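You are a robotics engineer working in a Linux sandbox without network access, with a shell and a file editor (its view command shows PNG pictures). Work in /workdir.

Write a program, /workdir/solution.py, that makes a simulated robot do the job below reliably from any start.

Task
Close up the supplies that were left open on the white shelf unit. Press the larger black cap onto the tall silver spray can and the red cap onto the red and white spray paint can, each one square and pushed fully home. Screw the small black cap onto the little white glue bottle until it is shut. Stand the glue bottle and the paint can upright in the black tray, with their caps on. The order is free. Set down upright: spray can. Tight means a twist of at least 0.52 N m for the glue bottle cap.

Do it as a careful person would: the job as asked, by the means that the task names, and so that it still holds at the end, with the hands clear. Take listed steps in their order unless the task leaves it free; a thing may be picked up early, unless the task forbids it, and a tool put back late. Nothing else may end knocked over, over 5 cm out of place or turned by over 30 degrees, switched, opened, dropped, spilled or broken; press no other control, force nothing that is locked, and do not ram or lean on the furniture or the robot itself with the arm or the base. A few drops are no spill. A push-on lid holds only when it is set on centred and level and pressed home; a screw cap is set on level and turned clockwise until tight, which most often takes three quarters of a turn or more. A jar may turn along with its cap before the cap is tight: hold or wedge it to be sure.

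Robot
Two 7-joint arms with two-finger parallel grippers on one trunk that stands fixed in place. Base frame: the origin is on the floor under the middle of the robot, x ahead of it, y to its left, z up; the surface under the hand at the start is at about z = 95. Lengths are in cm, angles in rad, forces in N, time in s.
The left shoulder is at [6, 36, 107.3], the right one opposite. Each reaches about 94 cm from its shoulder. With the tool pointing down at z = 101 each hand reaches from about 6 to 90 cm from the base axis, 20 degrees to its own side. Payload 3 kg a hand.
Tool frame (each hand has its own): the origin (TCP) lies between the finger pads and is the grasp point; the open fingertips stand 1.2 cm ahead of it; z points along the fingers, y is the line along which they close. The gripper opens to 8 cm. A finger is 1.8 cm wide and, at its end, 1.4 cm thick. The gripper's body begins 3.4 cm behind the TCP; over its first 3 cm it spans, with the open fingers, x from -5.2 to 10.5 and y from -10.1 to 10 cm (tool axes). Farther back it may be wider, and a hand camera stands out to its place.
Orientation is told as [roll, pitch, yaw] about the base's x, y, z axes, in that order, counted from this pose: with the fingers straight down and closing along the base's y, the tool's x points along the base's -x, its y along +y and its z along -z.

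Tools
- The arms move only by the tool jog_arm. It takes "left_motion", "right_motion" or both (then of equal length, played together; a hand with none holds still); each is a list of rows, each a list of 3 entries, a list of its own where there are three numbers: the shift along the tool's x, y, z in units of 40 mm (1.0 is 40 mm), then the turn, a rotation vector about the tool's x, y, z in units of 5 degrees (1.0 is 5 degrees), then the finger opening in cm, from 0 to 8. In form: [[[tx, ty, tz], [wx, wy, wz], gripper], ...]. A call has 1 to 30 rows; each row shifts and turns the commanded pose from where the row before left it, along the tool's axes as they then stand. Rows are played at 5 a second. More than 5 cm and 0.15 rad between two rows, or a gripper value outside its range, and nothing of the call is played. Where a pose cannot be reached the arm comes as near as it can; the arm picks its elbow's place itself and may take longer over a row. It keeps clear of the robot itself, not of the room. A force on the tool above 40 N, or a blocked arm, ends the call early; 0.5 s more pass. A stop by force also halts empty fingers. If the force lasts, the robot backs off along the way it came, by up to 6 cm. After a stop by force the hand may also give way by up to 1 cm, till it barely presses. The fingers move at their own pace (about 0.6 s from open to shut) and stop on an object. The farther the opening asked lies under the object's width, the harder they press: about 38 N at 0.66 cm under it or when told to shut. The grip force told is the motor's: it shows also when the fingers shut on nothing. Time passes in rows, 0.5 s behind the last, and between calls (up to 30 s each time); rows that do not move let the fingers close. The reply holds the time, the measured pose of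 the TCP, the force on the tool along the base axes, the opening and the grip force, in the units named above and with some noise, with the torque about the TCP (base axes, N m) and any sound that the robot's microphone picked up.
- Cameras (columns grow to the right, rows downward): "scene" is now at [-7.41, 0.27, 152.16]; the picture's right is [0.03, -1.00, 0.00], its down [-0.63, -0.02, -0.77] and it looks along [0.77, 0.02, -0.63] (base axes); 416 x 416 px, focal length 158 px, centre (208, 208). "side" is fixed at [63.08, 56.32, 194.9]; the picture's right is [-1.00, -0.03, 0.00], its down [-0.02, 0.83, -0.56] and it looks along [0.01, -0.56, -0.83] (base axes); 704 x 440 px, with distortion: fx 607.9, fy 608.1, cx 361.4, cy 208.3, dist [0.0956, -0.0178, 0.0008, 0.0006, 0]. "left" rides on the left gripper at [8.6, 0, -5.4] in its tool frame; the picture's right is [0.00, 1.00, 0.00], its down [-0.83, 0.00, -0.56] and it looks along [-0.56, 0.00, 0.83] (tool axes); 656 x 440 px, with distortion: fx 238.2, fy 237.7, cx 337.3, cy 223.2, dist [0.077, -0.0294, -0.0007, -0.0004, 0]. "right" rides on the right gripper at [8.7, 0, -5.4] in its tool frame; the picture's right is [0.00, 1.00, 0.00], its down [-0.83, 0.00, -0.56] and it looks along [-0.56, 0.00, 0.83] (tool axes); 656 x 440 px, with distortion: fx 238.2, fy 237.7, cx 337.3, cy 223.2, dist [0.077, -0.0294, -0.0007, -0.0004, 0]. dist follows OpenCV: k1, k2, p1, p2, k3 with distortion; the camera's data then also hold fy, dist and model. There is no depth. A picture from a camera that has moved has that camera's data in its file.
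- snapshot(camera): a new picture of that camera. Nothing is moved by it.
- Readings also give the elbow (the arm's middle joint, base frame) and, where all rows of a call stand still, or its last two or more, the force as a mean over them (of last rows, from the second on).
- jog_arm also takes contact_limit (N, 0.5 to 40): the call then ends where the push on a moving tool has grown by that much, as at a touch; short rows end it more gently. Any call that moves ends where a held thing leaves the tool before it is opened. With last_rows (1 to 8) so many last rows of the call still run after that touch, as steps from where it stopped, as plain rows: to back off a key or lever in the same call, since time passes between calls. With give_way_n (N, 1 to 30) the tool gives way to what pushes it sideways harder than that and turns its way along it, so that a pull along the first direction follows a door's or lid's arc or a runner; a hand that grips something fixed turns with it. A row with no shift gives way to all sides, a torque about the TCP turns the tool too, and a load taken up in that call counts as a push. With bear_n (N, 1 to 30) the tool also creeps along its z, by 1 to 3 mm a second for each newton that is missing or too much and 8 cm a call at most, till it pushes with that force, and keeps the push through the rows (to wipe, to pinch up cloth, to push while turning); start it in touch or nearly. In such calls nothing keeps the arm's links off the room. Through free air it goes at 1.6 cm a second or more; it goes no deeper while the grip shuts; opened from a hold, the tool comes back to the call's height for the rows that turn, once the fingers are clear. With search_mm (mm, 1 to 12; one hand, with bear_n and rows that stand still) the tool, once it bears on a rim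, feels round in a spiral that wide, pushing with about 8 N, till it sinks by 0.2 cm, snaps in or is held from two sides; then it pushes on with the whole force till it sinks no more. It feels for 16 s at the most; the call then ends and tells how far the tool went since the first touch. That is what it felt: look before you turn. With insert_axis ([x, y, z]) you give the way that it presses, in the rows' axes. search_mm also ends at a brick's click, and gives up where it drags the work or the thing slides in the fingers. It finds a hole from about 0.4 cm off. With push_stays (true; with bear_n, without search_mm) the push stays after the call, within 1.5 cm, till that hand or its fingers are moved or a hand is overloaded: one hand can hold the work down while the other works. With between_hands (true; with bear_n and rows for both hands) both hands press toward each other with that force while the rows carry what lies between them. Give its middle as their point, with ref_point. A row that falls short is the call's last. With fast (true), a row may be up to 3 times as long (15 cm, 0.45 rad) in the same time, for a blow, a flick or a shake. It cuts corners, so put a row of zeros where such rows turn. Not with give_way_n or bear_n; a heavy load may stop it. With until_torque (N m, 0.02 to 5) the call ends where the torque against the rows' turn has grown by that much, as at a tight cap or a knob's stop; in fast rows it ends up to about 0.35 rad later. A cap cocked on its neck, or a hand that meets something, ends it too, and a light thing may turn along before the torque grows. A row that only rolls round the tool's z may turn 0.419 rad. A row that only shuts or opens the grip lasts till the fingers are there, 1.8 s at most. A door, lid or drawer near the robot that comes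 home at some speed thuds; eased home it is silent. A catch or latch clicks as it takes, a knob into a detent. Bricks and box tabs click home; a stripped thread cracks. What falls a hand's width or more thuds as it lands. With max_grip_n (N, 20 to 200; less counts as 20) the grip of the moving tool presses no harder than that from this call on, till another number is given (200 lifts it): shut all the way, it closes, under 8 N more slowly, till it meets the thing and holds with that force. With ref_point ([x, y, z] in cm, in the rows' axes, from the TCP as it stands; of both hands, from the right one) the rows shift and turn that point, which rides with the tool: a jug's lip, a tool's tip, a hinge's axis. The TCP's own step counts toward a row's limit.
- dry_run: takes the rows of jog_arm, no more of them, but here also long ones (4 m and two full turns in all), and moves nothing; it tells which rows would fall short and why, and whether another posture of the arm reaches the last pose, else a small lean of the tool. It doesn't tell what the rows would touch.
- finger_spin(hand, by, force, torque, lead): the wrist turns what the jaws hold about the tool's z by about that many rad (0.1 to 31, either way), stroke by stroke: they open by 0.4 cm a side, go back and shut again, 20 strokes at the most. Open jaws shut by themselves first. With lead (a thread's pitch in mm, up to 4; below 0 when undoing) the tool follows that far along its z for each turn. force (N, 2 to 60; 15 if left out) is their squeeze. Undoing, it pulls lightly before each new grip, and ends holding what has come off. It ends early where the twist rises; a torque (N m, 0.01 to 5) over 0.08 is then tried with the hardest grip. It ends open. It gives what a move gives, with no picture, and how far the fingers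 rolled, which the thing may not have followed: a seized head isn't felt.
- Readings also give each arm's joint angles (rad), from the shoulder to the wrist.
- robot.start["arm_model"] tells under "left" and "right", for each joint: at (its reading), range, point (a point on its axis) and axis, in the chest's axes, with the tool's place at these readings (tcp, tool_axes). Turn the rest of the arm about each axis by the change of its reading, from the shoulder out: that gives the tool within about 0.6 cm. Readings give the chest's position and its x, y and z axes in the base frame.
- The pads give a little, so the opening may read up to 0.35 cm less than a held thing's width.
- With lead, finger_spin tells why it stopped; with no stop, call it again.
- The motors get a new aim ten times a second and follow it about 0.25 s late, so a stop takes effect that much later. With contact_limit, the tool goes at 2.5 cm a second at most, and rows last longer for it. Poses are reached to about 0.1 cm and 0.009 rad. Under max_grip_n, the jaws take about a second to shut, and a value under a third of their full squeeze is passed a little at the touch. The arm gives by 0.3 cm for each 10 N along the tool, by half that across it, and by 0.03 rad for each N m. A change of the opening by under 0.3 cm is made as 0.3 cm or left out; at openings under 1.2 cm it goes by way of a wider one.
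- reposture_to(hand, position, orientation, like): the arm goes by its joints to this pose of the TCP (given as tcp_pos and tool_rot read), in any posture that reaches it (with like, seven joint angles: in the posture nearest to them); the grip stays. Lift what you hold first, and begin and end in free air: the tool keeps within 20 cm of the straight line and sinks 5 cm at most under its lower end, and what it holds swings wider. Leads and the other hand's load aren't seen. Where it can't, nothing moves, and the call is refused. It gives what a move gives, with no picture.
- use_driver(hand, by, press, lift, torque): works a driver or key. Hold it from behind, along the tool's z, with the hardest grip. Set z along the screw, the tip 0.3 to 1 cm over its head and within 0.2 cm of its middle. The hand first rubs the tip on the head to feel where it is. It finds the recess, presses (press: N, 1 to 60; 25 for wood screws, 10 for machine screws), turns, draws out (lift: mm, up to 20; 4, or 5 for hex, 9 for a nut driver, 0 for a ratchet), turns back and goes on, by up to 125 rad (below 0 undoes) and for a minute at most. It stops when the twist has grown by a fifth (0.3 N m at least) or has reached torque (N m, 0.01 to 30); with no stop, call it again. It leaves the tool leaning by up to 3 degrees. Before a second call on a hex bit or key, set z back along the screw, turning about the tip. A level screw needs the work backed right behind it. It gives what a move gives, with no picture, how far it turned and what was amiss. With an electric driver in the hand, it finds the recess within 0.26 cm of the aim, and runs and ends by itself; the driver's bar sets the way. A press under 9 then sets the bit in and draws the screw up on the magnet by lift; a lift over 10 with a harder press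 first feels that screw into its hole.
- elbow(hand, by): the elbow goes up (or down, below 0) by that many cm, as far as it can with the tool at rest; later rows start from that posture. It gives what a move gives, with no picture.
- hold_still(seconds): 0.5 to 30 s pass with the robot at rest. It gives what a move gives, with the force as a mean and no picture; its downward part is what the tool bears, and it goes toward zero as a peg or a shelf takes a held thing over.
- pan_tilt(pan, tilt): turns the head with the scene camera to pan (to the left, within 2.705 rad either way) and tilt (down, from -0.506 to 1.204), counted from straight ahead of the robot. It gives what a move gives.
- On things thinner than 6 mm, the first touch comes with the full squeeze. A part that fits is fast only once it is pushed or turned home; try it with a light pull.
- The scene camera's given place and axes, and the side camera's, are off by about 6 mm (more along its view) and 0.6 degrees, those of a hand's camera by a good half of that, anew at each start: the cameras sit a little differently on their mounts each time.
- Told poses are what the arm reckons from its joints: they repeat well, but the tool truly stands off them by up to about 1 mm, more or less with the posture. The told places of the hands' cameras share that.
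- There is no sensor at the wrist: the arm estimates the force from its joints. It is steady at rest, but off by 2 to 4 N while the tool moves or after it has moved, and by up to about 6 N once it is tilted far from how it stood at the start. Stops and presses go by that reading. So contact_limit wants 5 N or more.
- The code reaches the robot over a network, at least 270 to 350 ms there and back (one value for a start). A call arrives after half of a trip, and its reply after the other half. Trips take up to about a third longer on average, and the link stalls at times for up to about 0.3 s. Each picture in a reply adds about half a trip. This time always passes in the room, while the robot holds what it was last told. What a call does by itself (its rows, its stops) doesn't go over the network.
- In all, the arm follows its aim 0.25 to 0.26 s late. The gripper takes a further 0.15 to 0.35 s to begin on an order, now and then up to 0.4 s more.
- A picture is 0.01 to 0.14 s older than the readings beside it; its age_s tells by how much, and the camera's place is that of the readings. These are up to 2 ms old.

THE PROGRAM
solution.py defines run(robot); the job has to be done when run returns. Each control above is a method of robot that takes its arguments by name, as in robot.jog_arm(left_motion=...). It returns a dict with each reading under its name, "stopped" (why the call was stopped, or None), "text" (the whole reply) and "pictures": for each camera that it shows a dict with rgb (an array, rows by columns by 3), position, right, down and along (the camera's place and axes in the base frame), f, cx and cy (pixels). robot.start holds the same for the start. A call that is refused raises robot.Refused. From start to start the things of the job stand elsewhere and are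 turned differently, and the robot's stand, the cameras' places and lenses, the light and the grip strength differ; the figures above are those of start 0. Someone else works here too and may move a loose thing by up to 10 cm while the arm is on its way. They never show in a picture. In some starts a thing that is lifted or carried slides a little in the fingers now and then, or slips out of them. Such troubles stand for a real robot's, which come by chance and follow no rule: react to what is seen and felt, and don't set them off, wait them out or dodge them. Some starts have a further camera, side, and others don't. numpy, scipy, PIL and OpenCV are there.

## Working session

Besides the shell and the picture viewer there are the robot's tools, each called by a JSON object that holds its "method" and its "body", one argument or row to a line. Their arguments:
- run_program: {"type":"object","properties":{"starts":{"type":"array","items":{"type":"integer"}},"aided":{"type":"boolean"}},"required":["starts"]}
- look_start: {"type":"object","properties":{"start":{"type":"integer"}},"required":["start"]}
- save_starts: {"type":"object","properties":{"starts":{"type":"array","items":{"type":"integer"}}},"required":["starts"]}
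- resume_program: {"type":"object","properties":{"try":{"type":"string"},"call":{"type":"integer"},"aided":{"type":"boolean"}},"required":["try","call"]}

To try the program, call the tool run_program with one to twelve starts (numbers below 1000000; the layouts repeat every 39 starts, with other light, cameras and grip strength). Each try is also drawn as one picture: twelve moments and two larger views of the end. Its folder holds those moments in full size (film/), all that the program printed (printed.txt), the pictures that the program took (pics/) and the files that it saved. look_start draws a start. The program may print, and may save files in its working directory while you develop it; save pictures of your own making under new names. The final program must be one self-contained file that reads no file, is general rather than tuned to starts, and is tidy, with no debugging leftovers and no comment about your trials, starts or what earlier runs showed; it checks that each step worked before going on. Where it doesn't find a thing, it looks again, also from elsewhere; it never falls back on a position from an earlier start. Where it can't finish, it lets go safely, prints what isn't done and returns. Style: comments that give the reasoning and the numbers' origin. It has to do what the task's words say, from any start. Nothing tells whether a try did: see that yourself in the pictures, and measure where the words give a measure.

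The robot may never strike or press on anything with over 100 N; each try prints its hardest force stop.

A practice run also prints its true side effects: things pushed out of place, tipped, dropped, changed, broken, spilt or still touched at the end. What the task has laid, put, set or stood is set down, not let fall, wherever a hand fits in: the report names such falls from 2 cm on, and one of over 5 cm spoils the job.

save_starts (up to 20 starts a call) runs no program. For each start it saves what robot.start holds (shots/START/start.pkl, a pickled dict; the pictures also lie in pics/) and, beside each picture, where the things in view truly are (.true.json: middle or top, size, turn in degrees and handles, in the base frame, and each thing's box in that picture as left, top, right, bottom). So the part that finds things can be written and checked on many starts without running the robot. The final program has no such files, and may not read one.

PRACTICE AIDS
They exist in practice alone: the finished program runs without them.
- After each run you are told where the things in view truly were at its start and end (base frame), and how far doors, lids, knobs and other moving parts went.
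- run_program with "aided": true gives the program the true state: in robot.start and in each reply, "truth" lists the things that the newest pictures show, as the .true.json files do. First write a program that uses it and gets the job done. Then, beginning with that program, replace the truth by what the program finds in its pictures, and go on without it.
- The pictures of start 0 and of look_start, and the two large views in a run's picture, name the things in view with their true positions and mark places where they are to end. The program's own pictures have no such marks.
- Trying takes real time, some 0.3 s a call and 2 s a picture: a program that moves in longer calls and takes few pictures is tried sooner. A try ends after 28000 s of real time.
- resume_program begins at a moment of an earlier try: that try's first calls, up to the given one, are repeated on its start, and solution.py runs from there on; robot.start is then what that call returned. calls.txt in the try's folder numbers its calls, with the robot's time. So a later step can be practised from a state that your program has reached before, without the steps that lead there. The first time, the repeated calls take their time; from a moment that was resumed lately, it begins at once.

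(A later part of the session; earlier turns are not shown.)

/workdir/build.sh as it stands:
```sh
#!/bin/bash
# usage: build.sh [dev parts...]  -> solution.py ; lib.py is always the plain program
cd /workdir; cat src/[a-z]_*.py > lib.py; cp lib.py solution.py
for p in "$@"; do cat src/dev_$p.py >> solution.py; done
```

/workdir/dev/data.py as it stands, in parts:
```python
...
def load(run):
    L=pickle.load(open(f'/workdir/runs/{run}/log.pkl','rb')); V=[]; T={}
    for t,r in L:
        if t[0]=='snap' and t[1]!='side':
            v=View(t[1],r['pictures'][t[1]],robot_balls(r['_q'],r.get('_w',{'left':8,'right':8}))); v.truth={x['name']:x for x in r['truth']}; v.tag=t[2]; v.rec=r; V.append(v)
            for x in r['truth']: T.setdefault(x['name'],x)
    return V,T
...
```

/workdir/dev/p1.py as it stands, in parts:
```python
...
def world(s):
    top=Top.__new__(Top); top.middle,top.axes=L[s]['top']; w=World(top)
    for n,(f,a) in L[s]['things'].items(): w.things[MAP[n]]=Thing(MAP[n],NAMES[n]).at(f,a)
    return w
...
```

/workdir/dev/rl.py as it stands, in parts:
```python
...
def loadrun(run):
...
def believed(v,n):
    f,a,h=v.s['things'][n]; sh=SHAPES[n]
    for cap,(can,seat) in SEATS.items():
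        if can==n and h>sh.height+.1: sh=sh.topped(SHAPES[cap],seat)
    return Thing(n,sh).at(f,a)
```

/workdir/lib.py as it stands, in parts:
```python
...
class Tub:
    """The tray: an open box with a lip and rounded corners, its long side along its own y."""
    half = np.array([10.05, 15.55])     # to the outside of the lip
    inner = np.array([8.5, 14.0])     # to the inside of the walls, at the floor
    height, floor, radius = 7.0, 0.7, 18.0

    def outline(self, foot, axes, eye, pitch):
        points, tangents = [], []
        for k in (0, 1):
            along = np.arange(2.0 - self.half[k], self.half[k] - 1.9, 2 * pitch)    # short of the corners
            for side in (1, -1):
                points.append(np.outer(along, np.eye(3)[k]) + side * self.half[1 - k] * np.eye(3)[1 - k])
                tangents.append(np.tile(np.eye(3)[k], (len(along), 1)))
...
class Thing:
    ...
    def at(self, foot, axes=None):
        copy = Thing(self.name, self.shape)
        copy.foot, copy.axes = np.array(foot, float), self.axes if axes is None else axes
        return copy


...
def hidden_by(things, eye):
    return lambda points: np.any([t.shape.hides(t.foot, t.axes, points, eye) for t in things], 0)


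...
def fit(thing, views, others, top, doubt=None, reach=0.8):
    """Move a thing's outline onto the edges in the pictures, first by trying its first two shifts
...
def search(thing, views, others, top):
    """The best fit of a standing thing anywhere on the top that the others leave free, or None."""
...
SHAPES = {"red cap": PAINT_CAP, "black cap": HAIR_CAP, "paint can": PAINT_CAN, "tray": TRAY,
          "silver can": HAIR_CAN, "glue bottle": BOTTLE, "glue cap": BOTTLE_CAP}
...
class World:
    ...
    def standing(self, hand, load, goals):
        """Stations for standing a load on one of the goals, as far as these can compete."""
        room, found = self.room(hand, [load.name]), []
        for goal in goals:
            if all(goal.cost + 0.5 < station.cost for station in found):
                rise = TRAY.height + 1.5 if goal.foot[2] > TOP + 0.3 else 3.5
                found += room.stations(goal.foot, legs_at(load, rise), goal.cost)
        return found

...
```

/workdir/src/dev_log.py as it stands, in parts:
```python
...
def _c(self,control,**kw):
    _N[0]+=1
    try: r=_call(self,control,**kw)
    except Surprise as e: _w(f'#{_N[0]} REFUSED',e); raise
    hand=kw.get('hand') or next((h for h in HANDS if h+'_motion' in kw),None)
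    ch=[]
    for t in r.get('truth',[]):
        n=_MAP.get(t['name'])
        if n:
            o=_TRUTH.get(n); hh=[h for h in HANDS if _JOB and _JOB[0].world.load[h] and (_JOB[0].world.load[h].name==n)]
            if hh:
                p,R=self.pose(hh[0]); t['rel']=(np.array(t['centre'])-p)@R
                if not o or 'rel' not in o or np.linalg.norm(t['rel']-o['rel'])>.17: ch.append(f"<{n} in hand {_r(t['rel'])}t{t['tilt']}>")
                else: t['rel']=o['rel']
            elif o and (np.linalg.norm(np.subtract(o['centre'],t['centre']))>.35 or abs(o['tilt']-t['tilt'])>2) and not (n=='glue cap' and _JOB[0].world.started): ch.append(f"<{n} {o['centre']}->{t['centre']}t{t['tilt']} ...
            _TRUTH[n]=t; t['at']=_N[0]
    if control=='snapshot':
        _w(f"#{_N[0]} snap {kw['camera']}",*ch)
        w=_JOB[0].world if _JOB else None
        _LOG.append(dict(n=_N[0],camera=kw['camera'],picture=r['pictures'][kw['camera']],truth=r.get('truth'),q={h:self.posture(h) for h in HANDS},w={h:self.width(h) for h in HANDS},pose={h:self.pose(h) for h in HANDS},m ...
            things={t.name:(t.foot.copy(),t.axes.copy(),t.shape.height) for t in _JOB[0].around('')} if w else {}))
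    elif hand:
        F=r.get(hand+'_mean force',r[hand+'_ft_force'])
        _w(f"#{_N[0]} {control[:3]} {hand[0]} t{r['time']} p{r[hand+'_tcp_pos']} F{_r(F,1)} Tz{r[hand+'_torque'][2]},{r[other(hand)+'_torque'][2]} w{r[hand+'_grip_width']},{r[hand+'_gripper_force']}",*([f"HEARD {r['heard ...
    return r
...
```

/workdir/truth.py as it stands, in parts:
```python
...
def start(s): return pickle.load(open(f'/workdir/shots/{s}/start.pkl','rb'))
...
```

```bash
cd /workdir && cat > dev/sum.py <<'E'
import sys,glob,re
for d in sorted(glob.glob(f'/workdir/runs/{sys.argv[1]}*/log.txt'),key=lambda s:int(re.search(r'start(\d+)',s)[1])):
    L=open(d).read().split('\n'); out=[]; step=''; seen=set()
    for l in L:
        n=l.split(' ')[0]
        if l.startswith('== '):
            if l.split()[1] not in('lower','let_go'): step=l[3:]
            if l.startswith('== take'): seen=set()
            continue
        if 'SURPRISE' in l: out.append('!'+l[11:80])
        if 'REFUSED' in l: out.append(n+' refused')
        if 'Error' in l: out.append(l[:80])
        if 'STOP' in l: out.append(n+' '+l[l.index('STOP'):][:60])
        h=re.search(r"HEARD ([a-z ]+)",l)
        if h and 'snap' not in h[1]: out.append(n+' '+h[1])
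        for m in re.findall(r'<([^>]*?(?:->[^>]*)?)>',l):
            if 'in hand' in m:
                k=m.split(' in hand')[0]
                if k in seen: out.append(f'{n}[{step[:9]}] {m}')
                seen.add(k)
            else:
                v=re.findall(r'\[([^\]]*)\]',m); a,b=[[float(x) for x in s.split(',')] for s in v]; dist=sum((x-y)**2 for x,y in zip(a,b))**.5
                if dist>.6 or not m.endswith('t0'): out.append(f'{n}[{step[:9]}] {m}')
        f=re.match(r'\s+FIT confirm (.*?) m([\d.]+)',l)
        if f and float(f[2])<.36: out.append(f'low {f[1]} {f[2]} [{step[:9]}]')
    print(re.search(r'start(\d+)',d)[1],'|',' ; '.join(out).replace(', ',',')[:int(sys.argv[2]) if len(sys.argv)>2 else 900],'|',L[-2][:30])
E
python3 dev/sum.py 020_
```

```text
2 | #113[tighten r] glue bottle in hand [0.1,0.12,5.72]t0 ; #117[tighten r] glue bottle in hand [0.01,0.01,5.86]t1 ; #124[tighten r] glue bottle in hand [-0.1,0.03,5.72]t1 ; #149[tighten r] glue bottle in hand [0.08,0.06,5.66]t1 ; #165[set_down ] glue bottle in hand [0.12,-0.1,5.73]t0 ; #185[set_down ] glue bottle in hand [-4.01,0.19,3.84]t1 ; #207[take pain] red cap [73.7,-0.4,112.3]->[73.8,-0.4,115.8]t0 ; #208[set_down ] red cap [73.8,-0.4,115.8]->[78.0,-4.4,123.3]t1 ; #209[set_down ] red cap [78.0,-4.4,123.3]->[87.5,-18.8,121.5]t0 ; #211[set_down ] red cap [87.5,-18.8,121.5]->[87.6,-19.1,114.0]t0 ; #221[set_down ] paint can in hand [-6.07,0.03,7.4]t0 ; low paint can 0.30 [set_down ] | real 1130s cpu 71s
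3 | low silver can 0.24 [press_cap] ; ! the silver can is not where it was ; ! there is no free way to the bottle for the second hand ; ! there is no free way to the bottle for the second hand ; ! there is no free way to the bottle for the second hand | real 586s cpu 54s
5 | #95[take pain] red cap [57.0,1.2,112.3]->[57.0,1.2,115.8]t0 ; #96[set_down ] red cap [57.0,1.2,115.8]->[63.9,0.0,132.1]t0 ; #97[set_down ] red cap [63.9,0.0,132.1]->[80.8,-8.7,121.5]t0 ; #99[set_down ] red cap [80.8,-8.7,121.5]->[80.8,-8.6,113.9]t0 ; low paint can 0.34 [set_down ] | real 1175s cpu 74s
6 | #93[take pain] red cap [75.2,-14.8,112.3]->[75.3,-14.9,115.8]t1 ; #94[set_down ] red cap [75.3,-14.9,115.8]->[81.3,-5.0,126.0]t1 ; #95[set_down ] red cap [81.3,-5.0,126.0]->[84.7,2.2,121.5]t0 ; #97[set_down ] red cap [84.7,2.2,121.5]->[84.7,2.3,114.0]t1 ; #137[tighten r] glue bottle in hand [0.15,0.09,5.78]t1 ; #151[tighten r] glue bottle in hand [0.16,0.01,5.58]t0 ; #162[tighten r] glue bottle in hand [-0.11,-0.16,5.65]t0 ; #163[tighten r] glue bottle in hand [0.16,-0.0,5.6]t0 | real 1184s cpu 72s
7 | #46[press_cap] red cap in hand [0.09,-0.05,1.3]t0 ; #116[tighten r] glue bottle in hand [0.05,0.19,5.78]t1 ; #132[tighten r] glue bottle in hand [0.2,0.09,5.72]t1 ; #141[tighten r] glue bottle in hand [-0.03,-0.1,5.79]t1 ; #142[tighten r] glue bottle in hand [0.21,0.05,5.89]t1 ; #158[tighten r] glue bottle in hand [0.34,0.02,5.76]t1 ; #204[take pain] red cap [71.2,-23.9,112.3]->[71.2,-23.9,115.8]t0 ; #205[set_down ] red cap [71.2,-23.9,115.8]->[71.3,3.2,128.9]t0 ; #206[set_down ] red cap [71.3,3.2,128.9]->[79.7,1.5,121.5]t0 ; #208[set_down ] red cap [79.8,1.5,121.5]->[79.8,1.4,113.9]t1 ; low paint can 0.31 [set_down ] | real 1198s cpu 79s
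9 | #43[press_cap] red cap in hand [-0.06,-0.0,1.17]t1 ; #80[press_cap] black cap in hand [0.03,0.08,0.78]t0 ; #111[tighten r] glue bottle in hand [0.12,0.08,5.74]t1 ; #136[tighten r] glue bottle in hand [0.1,-0.2,5.79]t1 ; #137[tighten r] glue bottle in hand [0.16,0.13,5.74]t1 ; #155[tighten r] glue bottle in hand [0.17,-0.05,5.77]t1 ; #180 STOP stopped (left hand): the held thing left the tool; the  ; #180[set_down ] glue bottle in hand [-12.38,1.14,8.48]t0 ; ! the left arm was stopped: stopped (left hand): the held thing left t ; #181[set_down ] glue bottle in hand [-12.09,0.71,8.87]t0 ; #213[take pain] red cap [67.8,19.0,112.3]->[67.8,19.0,115.8]t0 ; #214[set_down ] red cap [67.8,19.0,115.8]->[71.1,15.8,123.7]t0 ; #215[set_down ] red cap [71.1,15.8,123.7]->[78.9,7.7,121.5]t0 ; #217[set_down ] red cap [79.0,7.7,121.5]->[78.9,7.7,114.0]t0 ; low paint can 0.29 [set_down ] | real 1226s cpu 78s
10 | #48[press_cap] red cap in hand [0.05,0.02,1.28]t1 ; low black cap 0.34 [take blac] ; #121[tighten r] glue bottle in hand [0.12,0.11,5.69]t1 ; #146[tighten r] glue bottle in hand [0.11,-0.19,5.62]t1 ; #147[tighten r] glue bottle in hand [0.07,0.13,5.7]t1 ; #179[set_down ] glue bottle in hand [0.03,-0.34,5.5]t5 ; low glue bottle 0.34 [set_down ] ; #191[take pain] red cap [58.0,-9.8,112.3]->[58.0,-9.8,115.8]t0 ; #192[set_down ] red cap [58.0,-9.8,115.8]->[61.6,6.8,131.9]t0 ; #193[set_down ] red cap [61.6,6.8,131.9]->[76.0,6.0,121.6]t0 ; #195[set_down ] red cap [76.0,6.0,121.6]->[76.1,5.8,113.9]t0 ; #198[set_down ] red cap [76.1,6.0,114.0]->[76.1,5.9,113.5]t1 | real 1099s cpu 69s
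11 | #46[press_cap] red cap in hand [0.1,0.03,1.19]t0 ; low silver can 0.22 [press_cap] ; ! the silver can is not where it was ; #98[take pain] red cap [56.3,-11.4,112.3]->[56.4,-11.4,115.8]t0 ; #99[set_down ] red cap [56.4,-11.4,115.8]->[71.9,-10.1,127.1]t1 ; #100[set_down ] red cap [71.9,-10.1,127.1]->[84.3,-10.9,121.5]t0 ; #102[set_down ] red cap [84.3,-10.9,121.5]->[84.3,-10.8,114.0]t0 ; #105[set_down ] red cap [84.2,-10.9,114.0]->[84.2,-10.9,113.5]t1 ; #108[set_down ] red cap [84.2,-10.9,113.1]->[84.3,-10.7,112.8]t1 ; #169[start_thr] glue bottle [55.5,10.6,100.4]->[55.2,10.4,100.4]t1 ; #204[tighten l] glue bottle in hand [0.08,-0.02,5.85]t0 ; #212[tighten l] glue bottle in hand [0.03,0.06,5.67]t0 ; low glue bottle 0.33 [set_down ] | real 1397s cpu 89s
12 | low paint can 0.33 [press_cap] ; #143[tighten r] glue bottle in hand [0.08,0.05,5.8]t1 ; #207[take pain] red cap [66.4,11.5,112.3]->[66.4,11.5,115.8]t0 ; #208[set_down ] red cap [66.4,11.5,115.8]->[78.9,4.2,125.1]t0 ; #209[set_down ] red cap [78.9,4.2,125.1]->[87.7,-5.0,121.4]t0 ; #211[set_down ] red cap [87.7,-5.0,121.4]->[87.5,-4.9,114.1]t0 | real 1180s cpu 79s
13 | low paint can 0.33 [press_cap] ; #45[press_cap] red cap in hand [0.18,0.0,1.26]t2 ; #63[press_cap] black cap in hand [0.15,-0.0,1.43]t2 ; #79[press_cap] black cap in hand [0.07,0.12,1.54]t0 ; #90[take pain] red cap [68.1,14.9,112.3]->[68.1,14.9,115.8]t0 ; #91[set_down ] red cap [68.1,14.9,115.8]->[68.1,15.0,129.9]t0 ; #92[set_down ] red cap [68.1,15.0,129.9]->[83.8,6.6,121.5]t0 ; #94[set_down ] red cap [83.8,6.6,121.5]->[83.8,6.5,114.0]t0 ; low paint can 0.34 [set_down ] ; #138[start_thr] glue cap in hand [-0.03,-0.0,0.96]t0 ; ! the glue cap did not go onto the neck ; #253[tighten r] glue bottle in hand [0.1,0.07,5.98]t1 ; #278[tighten r] glue bottle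 in hand [-0.05,-0.19,5.98]t1 ; #279[tighten r] glue bottle in hand [0.12,0.09,5.95]t1 ; #293[tighten r] glue bottle in hand [0.29,-0.05,6.01]t0 ; #314[set_down ] glue bottle in hand [0.31,-0.47,6.05]t0 ; low glue bottle 0.33 [set_down ] | real 1706s cpu 89s
15 | #53[press_cap] red cap in hand [-0.26,-0.04,1.06]t0 ; low silver can 0.23 [press_cap] ; ! the silver can is not where it was ; #92[take pain] red cap [71.3,-18.3,112.3]->[71.4,-18.3,115.8]t0 ; #93[set_down ] red cap [71.4,-18.3,115.8]->[76.9,-12.1,123.3]t0 ; #94[set_down ] red cap [76.9,-12.1,123.3]->[87.9,7.8,121.5]t0 ; #96[set_down ] red cap [87.9,7.8,121.5]->[87.8,7.7,114.0]t0 ; #122[start_thr] glue cap in hand [-0.25,-0.02,0.74]t0 ; #125[start_thr] glue cap in hand [-0.14,-0.16,0.69]t0 ; #135[start_thr] glue cap in hand [-0.17,0.1,0.71]t0 ; #148[tighten r] glue bottle in hand [-0.0,0.08,5.78]t0 ; #168[tighten r] glue bottle in hand [0.13,0.04,5.67]t0 ; #172[tighten r] glue bottle in hand [0.07,-0.09,5.86]t0 ; #173[tighten r] glue bottle in hand [-0.07,0.18,5.86]t0 ; #183[tighten r] glue bottle in hand [0.11,0.08,5.82]t1 ; #218[set_down ] glue bottle in hand [-4.37,-0.21,3.02]t1 | real 1180s cpu 75s
22 | #54[press_cap] red cap in hand [0.03,0.02,1.26]t0 ; #69[press_cap] black cap in hand [-0.19,-0.05,1.58]t1 ; #97[start_thr] glue cap in hand [-0.16,0.0,1.0]t2 ; ! the glue cap did not go onto the neck ; #243[tighten r] glue bottle in hand [0.08,0.13,6.14]t1 ; #244[tighten r] glue bottle in hand [-0.18,-0.05,6.11]t1 ; #261[tighten r] glue bottle in hand [-0.02,0.06,6.03]t1 ; #272[set_down ] glue bottle in hand [-0.21,-0.08,6.01]t1 ; #273[set_down ] glue bottle in hand [-0.02,0.03,6.06]t1 ; #284[set_down ] glue bottle in hand [0.12,-0.55,6.09]t0 ; #293[take pain] red cap [45.9,4.3,112.3]->[45.9,4.3,115.8]t0 ; #294[set_down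 ] red cap [45.9,4.3,115.8]->[52.8,-3.8,123.7]t0 ; #295[set_down ] red cap [52.8,-3.8,123.7]->[67.0,-13.3,128.9]t0 ; #296[set_down ] red cap [67.0,-13.3,128.9]->[71.2,-6.7,121.5]t0 ; #298[set_down ] red cap [71.2,-6.7,121.5]->[71.1,-6.6,114.0]t0 | real 1328s cpu 69s
```

```bash
cd /workdir && python3 - <<'E'
s=open('src/dev_log.py').read()
s=s.replace("""and not (n=='glue cap' and _JOB[0].world.started): ch""","""and not (n=='glue cap' and _JOB[0].world.started) and not (n=='red cap' and any(l and l.name=='paint can' for l in _JOB[0].world.load.values())): ch""")
s=s.replace(">.17: ch",">.24: ch")
open('src/dev_log.py','w').write(s)
E
awk '/^#176 /,/^#186 /' runs/020_start9/log.txt | cut -c1-200; echo; awk '/^#94 /,/^#107 /' runs/020_start22/log.txt | cut -c1-150; grep -A12 "SURPRISE the glue" runs/020_start22/log.txt | cut -c1-150
```

```text
#176 jog l t357.4 p[56.3, -17.7, 105.75] F[-1.7, -0.6, 0.0] Tz0.27,-0.16 w5.41,0.0
#177 snap left
   FIT take glue bottle m0.56 s1.00 moved[0.2, 0.1, 0.0] err[0.8, 0.2, 0.6]mm tilt0.0/0
#178 jog l t359.8 p[56.31, -17.72, 105.78] F[-0.7, -0.5, 0.8] Tz0.13,-0.16 w3.67,43.9
#179 jog l t361.6 p[56.34, -17.65, 109.19] F[-0.8, -1.7, -2.4] Tz0.31,-0.15 w3.67,43.6 <glue bottle in hand [-3.86, -0.02, 3.78]t1>
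== set_down left
#180 rep l t364.6 p[68.38, -11.32, 115.31] F[0.9, 0.4, -0.8] Tz0.21,-0.21 w0.0,30.2 STOP stopped (left hand): the held thing left the tool; the commanded pose is now the measured one <glue bottle in h
!! SURPRISE the left arm was stopped: stopped (left hand): the held thing left the tool; the commanded pose is now the measured one
#181 jog l t366.0 p[68.04, -11.77, 115.24] F[-0.2, -0.6, -0.3] Tz0.14,-0.15 w0.0,31.5 <glue bottle in hand [-12.09, 0.71, 8.87]t0>
== find_missing
#182 snap left
#183 snap right
#184 snap scene
== take glue bottle left lean-50 cost6.1 to[84.5, 2.9, 95.7]
#185 jog l t373.5 p[68.04, -11.77, 115.24] F[0.0, -0.4, -0.3] Tz0.14,-0.15 w5.37,0.1
#186 rep l t375.0 p[61.05, -14.62, 110.69] F[0.7, -0.4, 0.3] Tz0.08,-0.17 w5.37,0.1

#94 snap right
   FIT take glue cap m0.50 s1.00 moved[-1.8, -1.0, 0.0] err[0.1, -1.1, 0.1]mm tilt0.0/0
#95 jog r t222.1 p[41.51, -8.82, 96.52] F[0.1, -1.2, 1.7] Tz0.07,-0.07 w3.67,28.9
#96 jog r t223.9 p[41.49, -8.8, 100.01] F[2.3, 0.0, -0.8] Tz-0.05,-0.13 w3.67,28.8 <glue cap in hand [-0.21, 0.05, 0.71]t0>
== start_thread right
#97 rep r t226.6 p[53.46, -25.3, 113.6] F[1.0, -0.7, 1.3] Tz0.04,-0.06 w3.67,28.5 <glue cap in hand [-0.16, 0.0, 1.0]t2>
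#98 snap right
   FIT confirm glue bottle m0.63 s1.00 moved[1.1, 0.7, 0.0] err[2.6, -1.2, 0.6]mm tilt0.0/0
#99 jog r t230.1 p[57.55, -25.47, 108.26] F[1.6, 1.2, -0.3] Tz0.14,0.02 w3.67,29.0
#100 snap right
   FIT gauge glue cap m0.33 s0.67 moved[4.1, -0.1, 3.0] err[5.5, -0.7, 5.5]mm tilt0.5/2
   FIT gauge glue cap m0.32 s0.66 moved[0.3, -1.0, -0.0] err[1.7, -1.6, 2.5]mm tilt0.0/2
#101 jog r t232.0 p[57.54, -25.24, 107.47] F[2.2, 0.3, 0.6] Tz0.09,0.01 w3.67,29.3
#102 jog r t233.1 p[57.53, -25.25, 107.49] F[2.3, 0.4, 0.6] Tz0.09,0.02 w3.67,29.0
#103 jog r t234.2 p[57.63, -25.12, 107.57] F[1.1, 0.6, 1.7] Tz0.03,0.01 w3.67,28.9
#104 jog r t235.9 p[57.68, -25.11, 107.48] F[1.3, 0.7, 14.1] Tz-0.01,0.02 w3.67,28.8
#105 jog r t237.0 p[57.58, -25.1, 107.49] F[1.4, 0.5, 1.7] Tz0.03,0.02 w3.67,28.6
#106 jog r t238.1 p[57.74, -25.27, 107.58] F[2.3, 0.1, -0.2] Tz-0.02,0.01 w3.67,29.0
#107 jog r t239.2 p[57.71, -25.26, 107.5] F[2.5, -0.7, 0.7] Tz-0.02,0.02 w3.67,29.5
!! SURPRISE the glue cap did not go onto the neck
#183 jog r t330.8 p[57.78, -25.38, 108.96] F[1.4, -0.4, -1.0] Tz-0.01,-0.14 w3.67,29.5
== start_thread right
#184 rep r t332.3 p[53.55, -25.33, 113.68] F[1.0, -1.8, 0.9] Tz-0.07,-0.11 w3.67,29.4
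#185 snap right
   FIT confirm glue bottle m0.66 s1.00 moved[-0.9, 0.2, 0.0] err[1.7, -1.0, 0.6]mm tilt0.0/0
#186 jog r t335.0 p[57.39, -25.32, 108.21] F[-1.2, -1.2, 0.6] Tz-0.11,-0.02 w3.67,29.7
#187 snap right
   FIT gauge glue cap m0.48 s0.71 moved[0.4, 0.1, -1.7] err[2.0, -1.0, 1.3]mm tilt1.6/0
   FIT gauge glue cap m0.37 s0.69 moved[1.5, 0.4, 0.0] err[3.3, -0.7, 3.0]mm tilt0.2/0
#188 jog r t336.9 p[57.54, -25.18, 107.45] F[1.0, 0.4, 2.4] Tz0.06,-0.04 w3.67,28.6
#189 jog r t338.0 p[57.51, -25.21, 107.56] F[1.9, -2.1, 1.9] Tz0.07,-0.13 w3.67,29.3
#190 jog r t339.3 p[57.53, -25.31, 107.51] F[2.9, 0.5, 2.3] Tz-0.01,-0.15 w3.67,29.9
```

```bash
cd /workdir && python3 - <<'E'
import pickle,glob,re,numpy as np
L=pickle.load(open('dev/layouts.pkl','rb'))
k=list(L)[0] if isinstance(L,dict) else 0
print(type(L),str(L[k])[:300])
E
awk '/== start_thread/,/== tighten/' runs/020_start13/log.txt | grep -v snap | sed -n '1,16p' | cut -c1-150;  grep -c . runs/020_start13/log.txt; for s in 2 3 5 6 7 9 10 11 12 13 15 22; do echo -n "$s:"; awk '/== start_thread/,/== tighten/' runs/020_start$s/log.txt | grep -c " jog "; done | tr '\n' ' '
```

```text
<class 'dict'> {'top': (array([91.76776695, 21.56675683, 95.        ]), array([[ 0.70710678, -0.70710678,  0.        ],
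       [ 0.70710678,  0.70710678,  0.        ],
       [ 0.        ,  0.        ,  1.        ]])), 'things': {'hair spray can': (array([72.5, 17.5, 95. ]), array([[1., 0., 0.],
       [0., 1., 0.
== start_thread right
#138 rep r t307.2 p[61.33, -11.9, 113.66] F[2.0, 2.1, -2.1] Tz-0.12,0.05 w3.66,35.4 <glue cap in hand [-0.03, -0.0, 0.96]t0>
   FIT confirm glue bottle m0.65 s1.00 moved[-1.0, 0.5, 0.0] err[-0.1, 1.0, 0.6]mm tilt0.0/0
#140 jog r t309.9 p[65.15, -11.99, 108.14] F[0.5, 0.9, -1.3] Tz-0.02,0.02 w3.66,35.4
   FIT gauge glue cap m0.47 s0.63 moved[-1.1, 0.9, -3.0] err[-0.6, 1.0, -0.5]mm tilt2.2/0
   FIT gauge glue cap m0.33 s0.60 moved[1.1, 1.1, 0.0] err[1.9, 1.2, 2.6]mm tilt0.2/0
#142 jog r t311.7 p[65.13, -11.98, 107.53] F[0.9, 1.9, -1.3] Tz0.02,0.02 w3.66,34.9
#143 jog r t312.7 p[65.21, -11.96, 107.41] F[1.9, -0.4, -1.5] Tz0.0,0.04 w3.66,35.6
#144 jog r t313.8 p[65.17, -12.03, 107.56] F[2.0, -1.2, -1.5] Tz-0.04,0.04 w3.66,35.5
#145 jog r t315.2 p[65.19, -12.01, 107.43] F[1.1, -0.4, 7.1] Tz-0.08,0.03 w3.66,35.5
#146 jog r t316.4 p[65.14, -12.03, 107.49] F[1.2, 0.4, -2.0] Tz-0.05,0.02 w3.66,35.2
#147 jog r t317.5 p[65.25, -12.03, 107.52] F[2.2, 0.2, -1.6] Tz-0.1,0.01 w3.66,35.6
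#148 jog r t318.6 p[65.33, -12.01, 107.51] F[2.3, 0.0, -1.5] Tz-0.13,0.0 w3.66,35.8
#149 jog r t320.4 p[65.42, -12.01, 107.37] F[2.0, 0.2, 9.2] Tz-0.12,0.0 w3.66,36.2
#150 jog r t321.4 p[65.29, -11.99, 107.47] F[2.6, 1.0, -1.6] Tz-0.2,0.02 w3.66,35.3
#151 jog r t322.5 p[65.27, -11.9, 107.43] F[2.3, 0.2, -1.9] Tz-0.22,0.02 w3.66,34.7
425
2:7 3:6 5:8 6:8 7:6 9:6 10:8 11:24 12:8 13:99 15:15 22:105 
```

```bash
cd /workdir
sed -i 's/height, floor, radius = 7.0, 0.7, 18.0/height, floor, radius = 7.0, 0.4, 18.0/' src/c_shapes.py && sed -i 's/TOP + 0.3/TOP + 0.2/' src/f_world.py src/h_job.py && ./build.sh log && cat > dev/cf.py <<'E'
from rl import *
import lib,collections
R=collections.defaultdict(list); rng=np.random.default_rng(0)
cm=lib.colour_match
def both(t,v,oth,top):
    f=fit(t,[v],oth,top); c=float(cm(f.shape,f.foot,f.axes,v,top,hidden_by(oth,v.eye))); return f.match,f.match/max(c,1e-3),c,f.shown
for d in sorted(glob.glob('/workdir/runs/020_*')):
    run=d.split('/')[-1]; V,top=loadrun(run); L=open(d+'/log.txt').read().split('\n')
    for i,l in enumerate(L):
        if 'FIT confirm' in l:
            n=int([x for x in L[:i] if ' snap ' in x][-1].split()[0][1:]); name=l.split('confirm ')[1].split(' m0')[0]; v=V[n]
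            t=believed(v,name); oth=[believed(v,k) for k in v.s['things'] if k!=name]
            if t.foot[2]>95.5: t.foot[2]=95.4
            key=name+' '+('capped ' if t.shape.height>SHAPES[name].height+.1 else '')+v.s['where'][-2]
            a=rng.uniform(0,6.3); off=rng.uniform(2,8)*np.array([np.cos(a),np.sin(a),0])
            R[key].append(both(t,v,oth,top)+both(t.at(t.foot+off),v,oth,top))
for k,x in sorted(R.items()):
    x=np.array(x); print(f"{k:32s} n{len(x):2d} true match {x[:,0].min():.2f}-{np.median(x[:,0]):.2f} edge {x[:,1].min():.2f}-{np.median(x[:,1]):.2f} col {x[:,2].min():.2f} shown {x[:,3].min():.2f} | wrong match<{x[:,4].max():.2f} edge<{x[:,5].max():.2f}")
E
python3 dev/cf.py
```

```text
black cap g                      n12 true match 0.34-0.63 edge 0.39-0.70 col 0.45 shown 1.00 | wrong match<0.16 edge<0.23
glue bottle capped g             n30 true match 0.35-0.58 edge 0.52-0.62 col 0.57 shown 0.81 | wrong match<0.30 edge<0.37
glue bottle g                    n 4 true match 0.53-0.59 edge 0.60-0.64 col 0.88 shown 1.00 | wrong match<0.14 edge<0.25
glue bottle start_thread         n14 true match 0.56-0.63 edge 0.64-0.69 col 0.86 shown 1.00 | wrong match<0.15 edge<0.24
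glue cap g                       n12 true match 0.36-0.45 edge 0.68-0.71 col 0.50 shown 1.00 | wrong match<0.19 edge<0.30
paint can capped g               n34 true match 0.35-0.46 edge 0.52-0.62 col 0.50 shown 0.90 | wrong match<0.24 edge<0.31
paint can press_cap              n12 true match 0.33-0.40 edge 0.38-0.53 col 0.62 shown 1.00 | wrong match<0.25 edge<0.40
red cap g                        n12 true match 0.38-0.58 edge 0.54-0.71 col 0.53 shown 1.00 | wrong match<0.23 edge<0.27
silver can capped g              n12 true match 0.22-0.51 edge 0.45-0.55 col 0.50 shown 0.87 | wrong match<0.27 edge<0.32
silver can press_cap             n12 true match 0.46-0.53 edge 0.46-0.53 col 0.96 shown 0.76 | wrong match<0.18 edge<0.32
tray g                           n22 true match 0.48-0.73 edge 0.63-0.77 col 0.59 shown 0.36 | wrong match<0.48 edge<0.49
```

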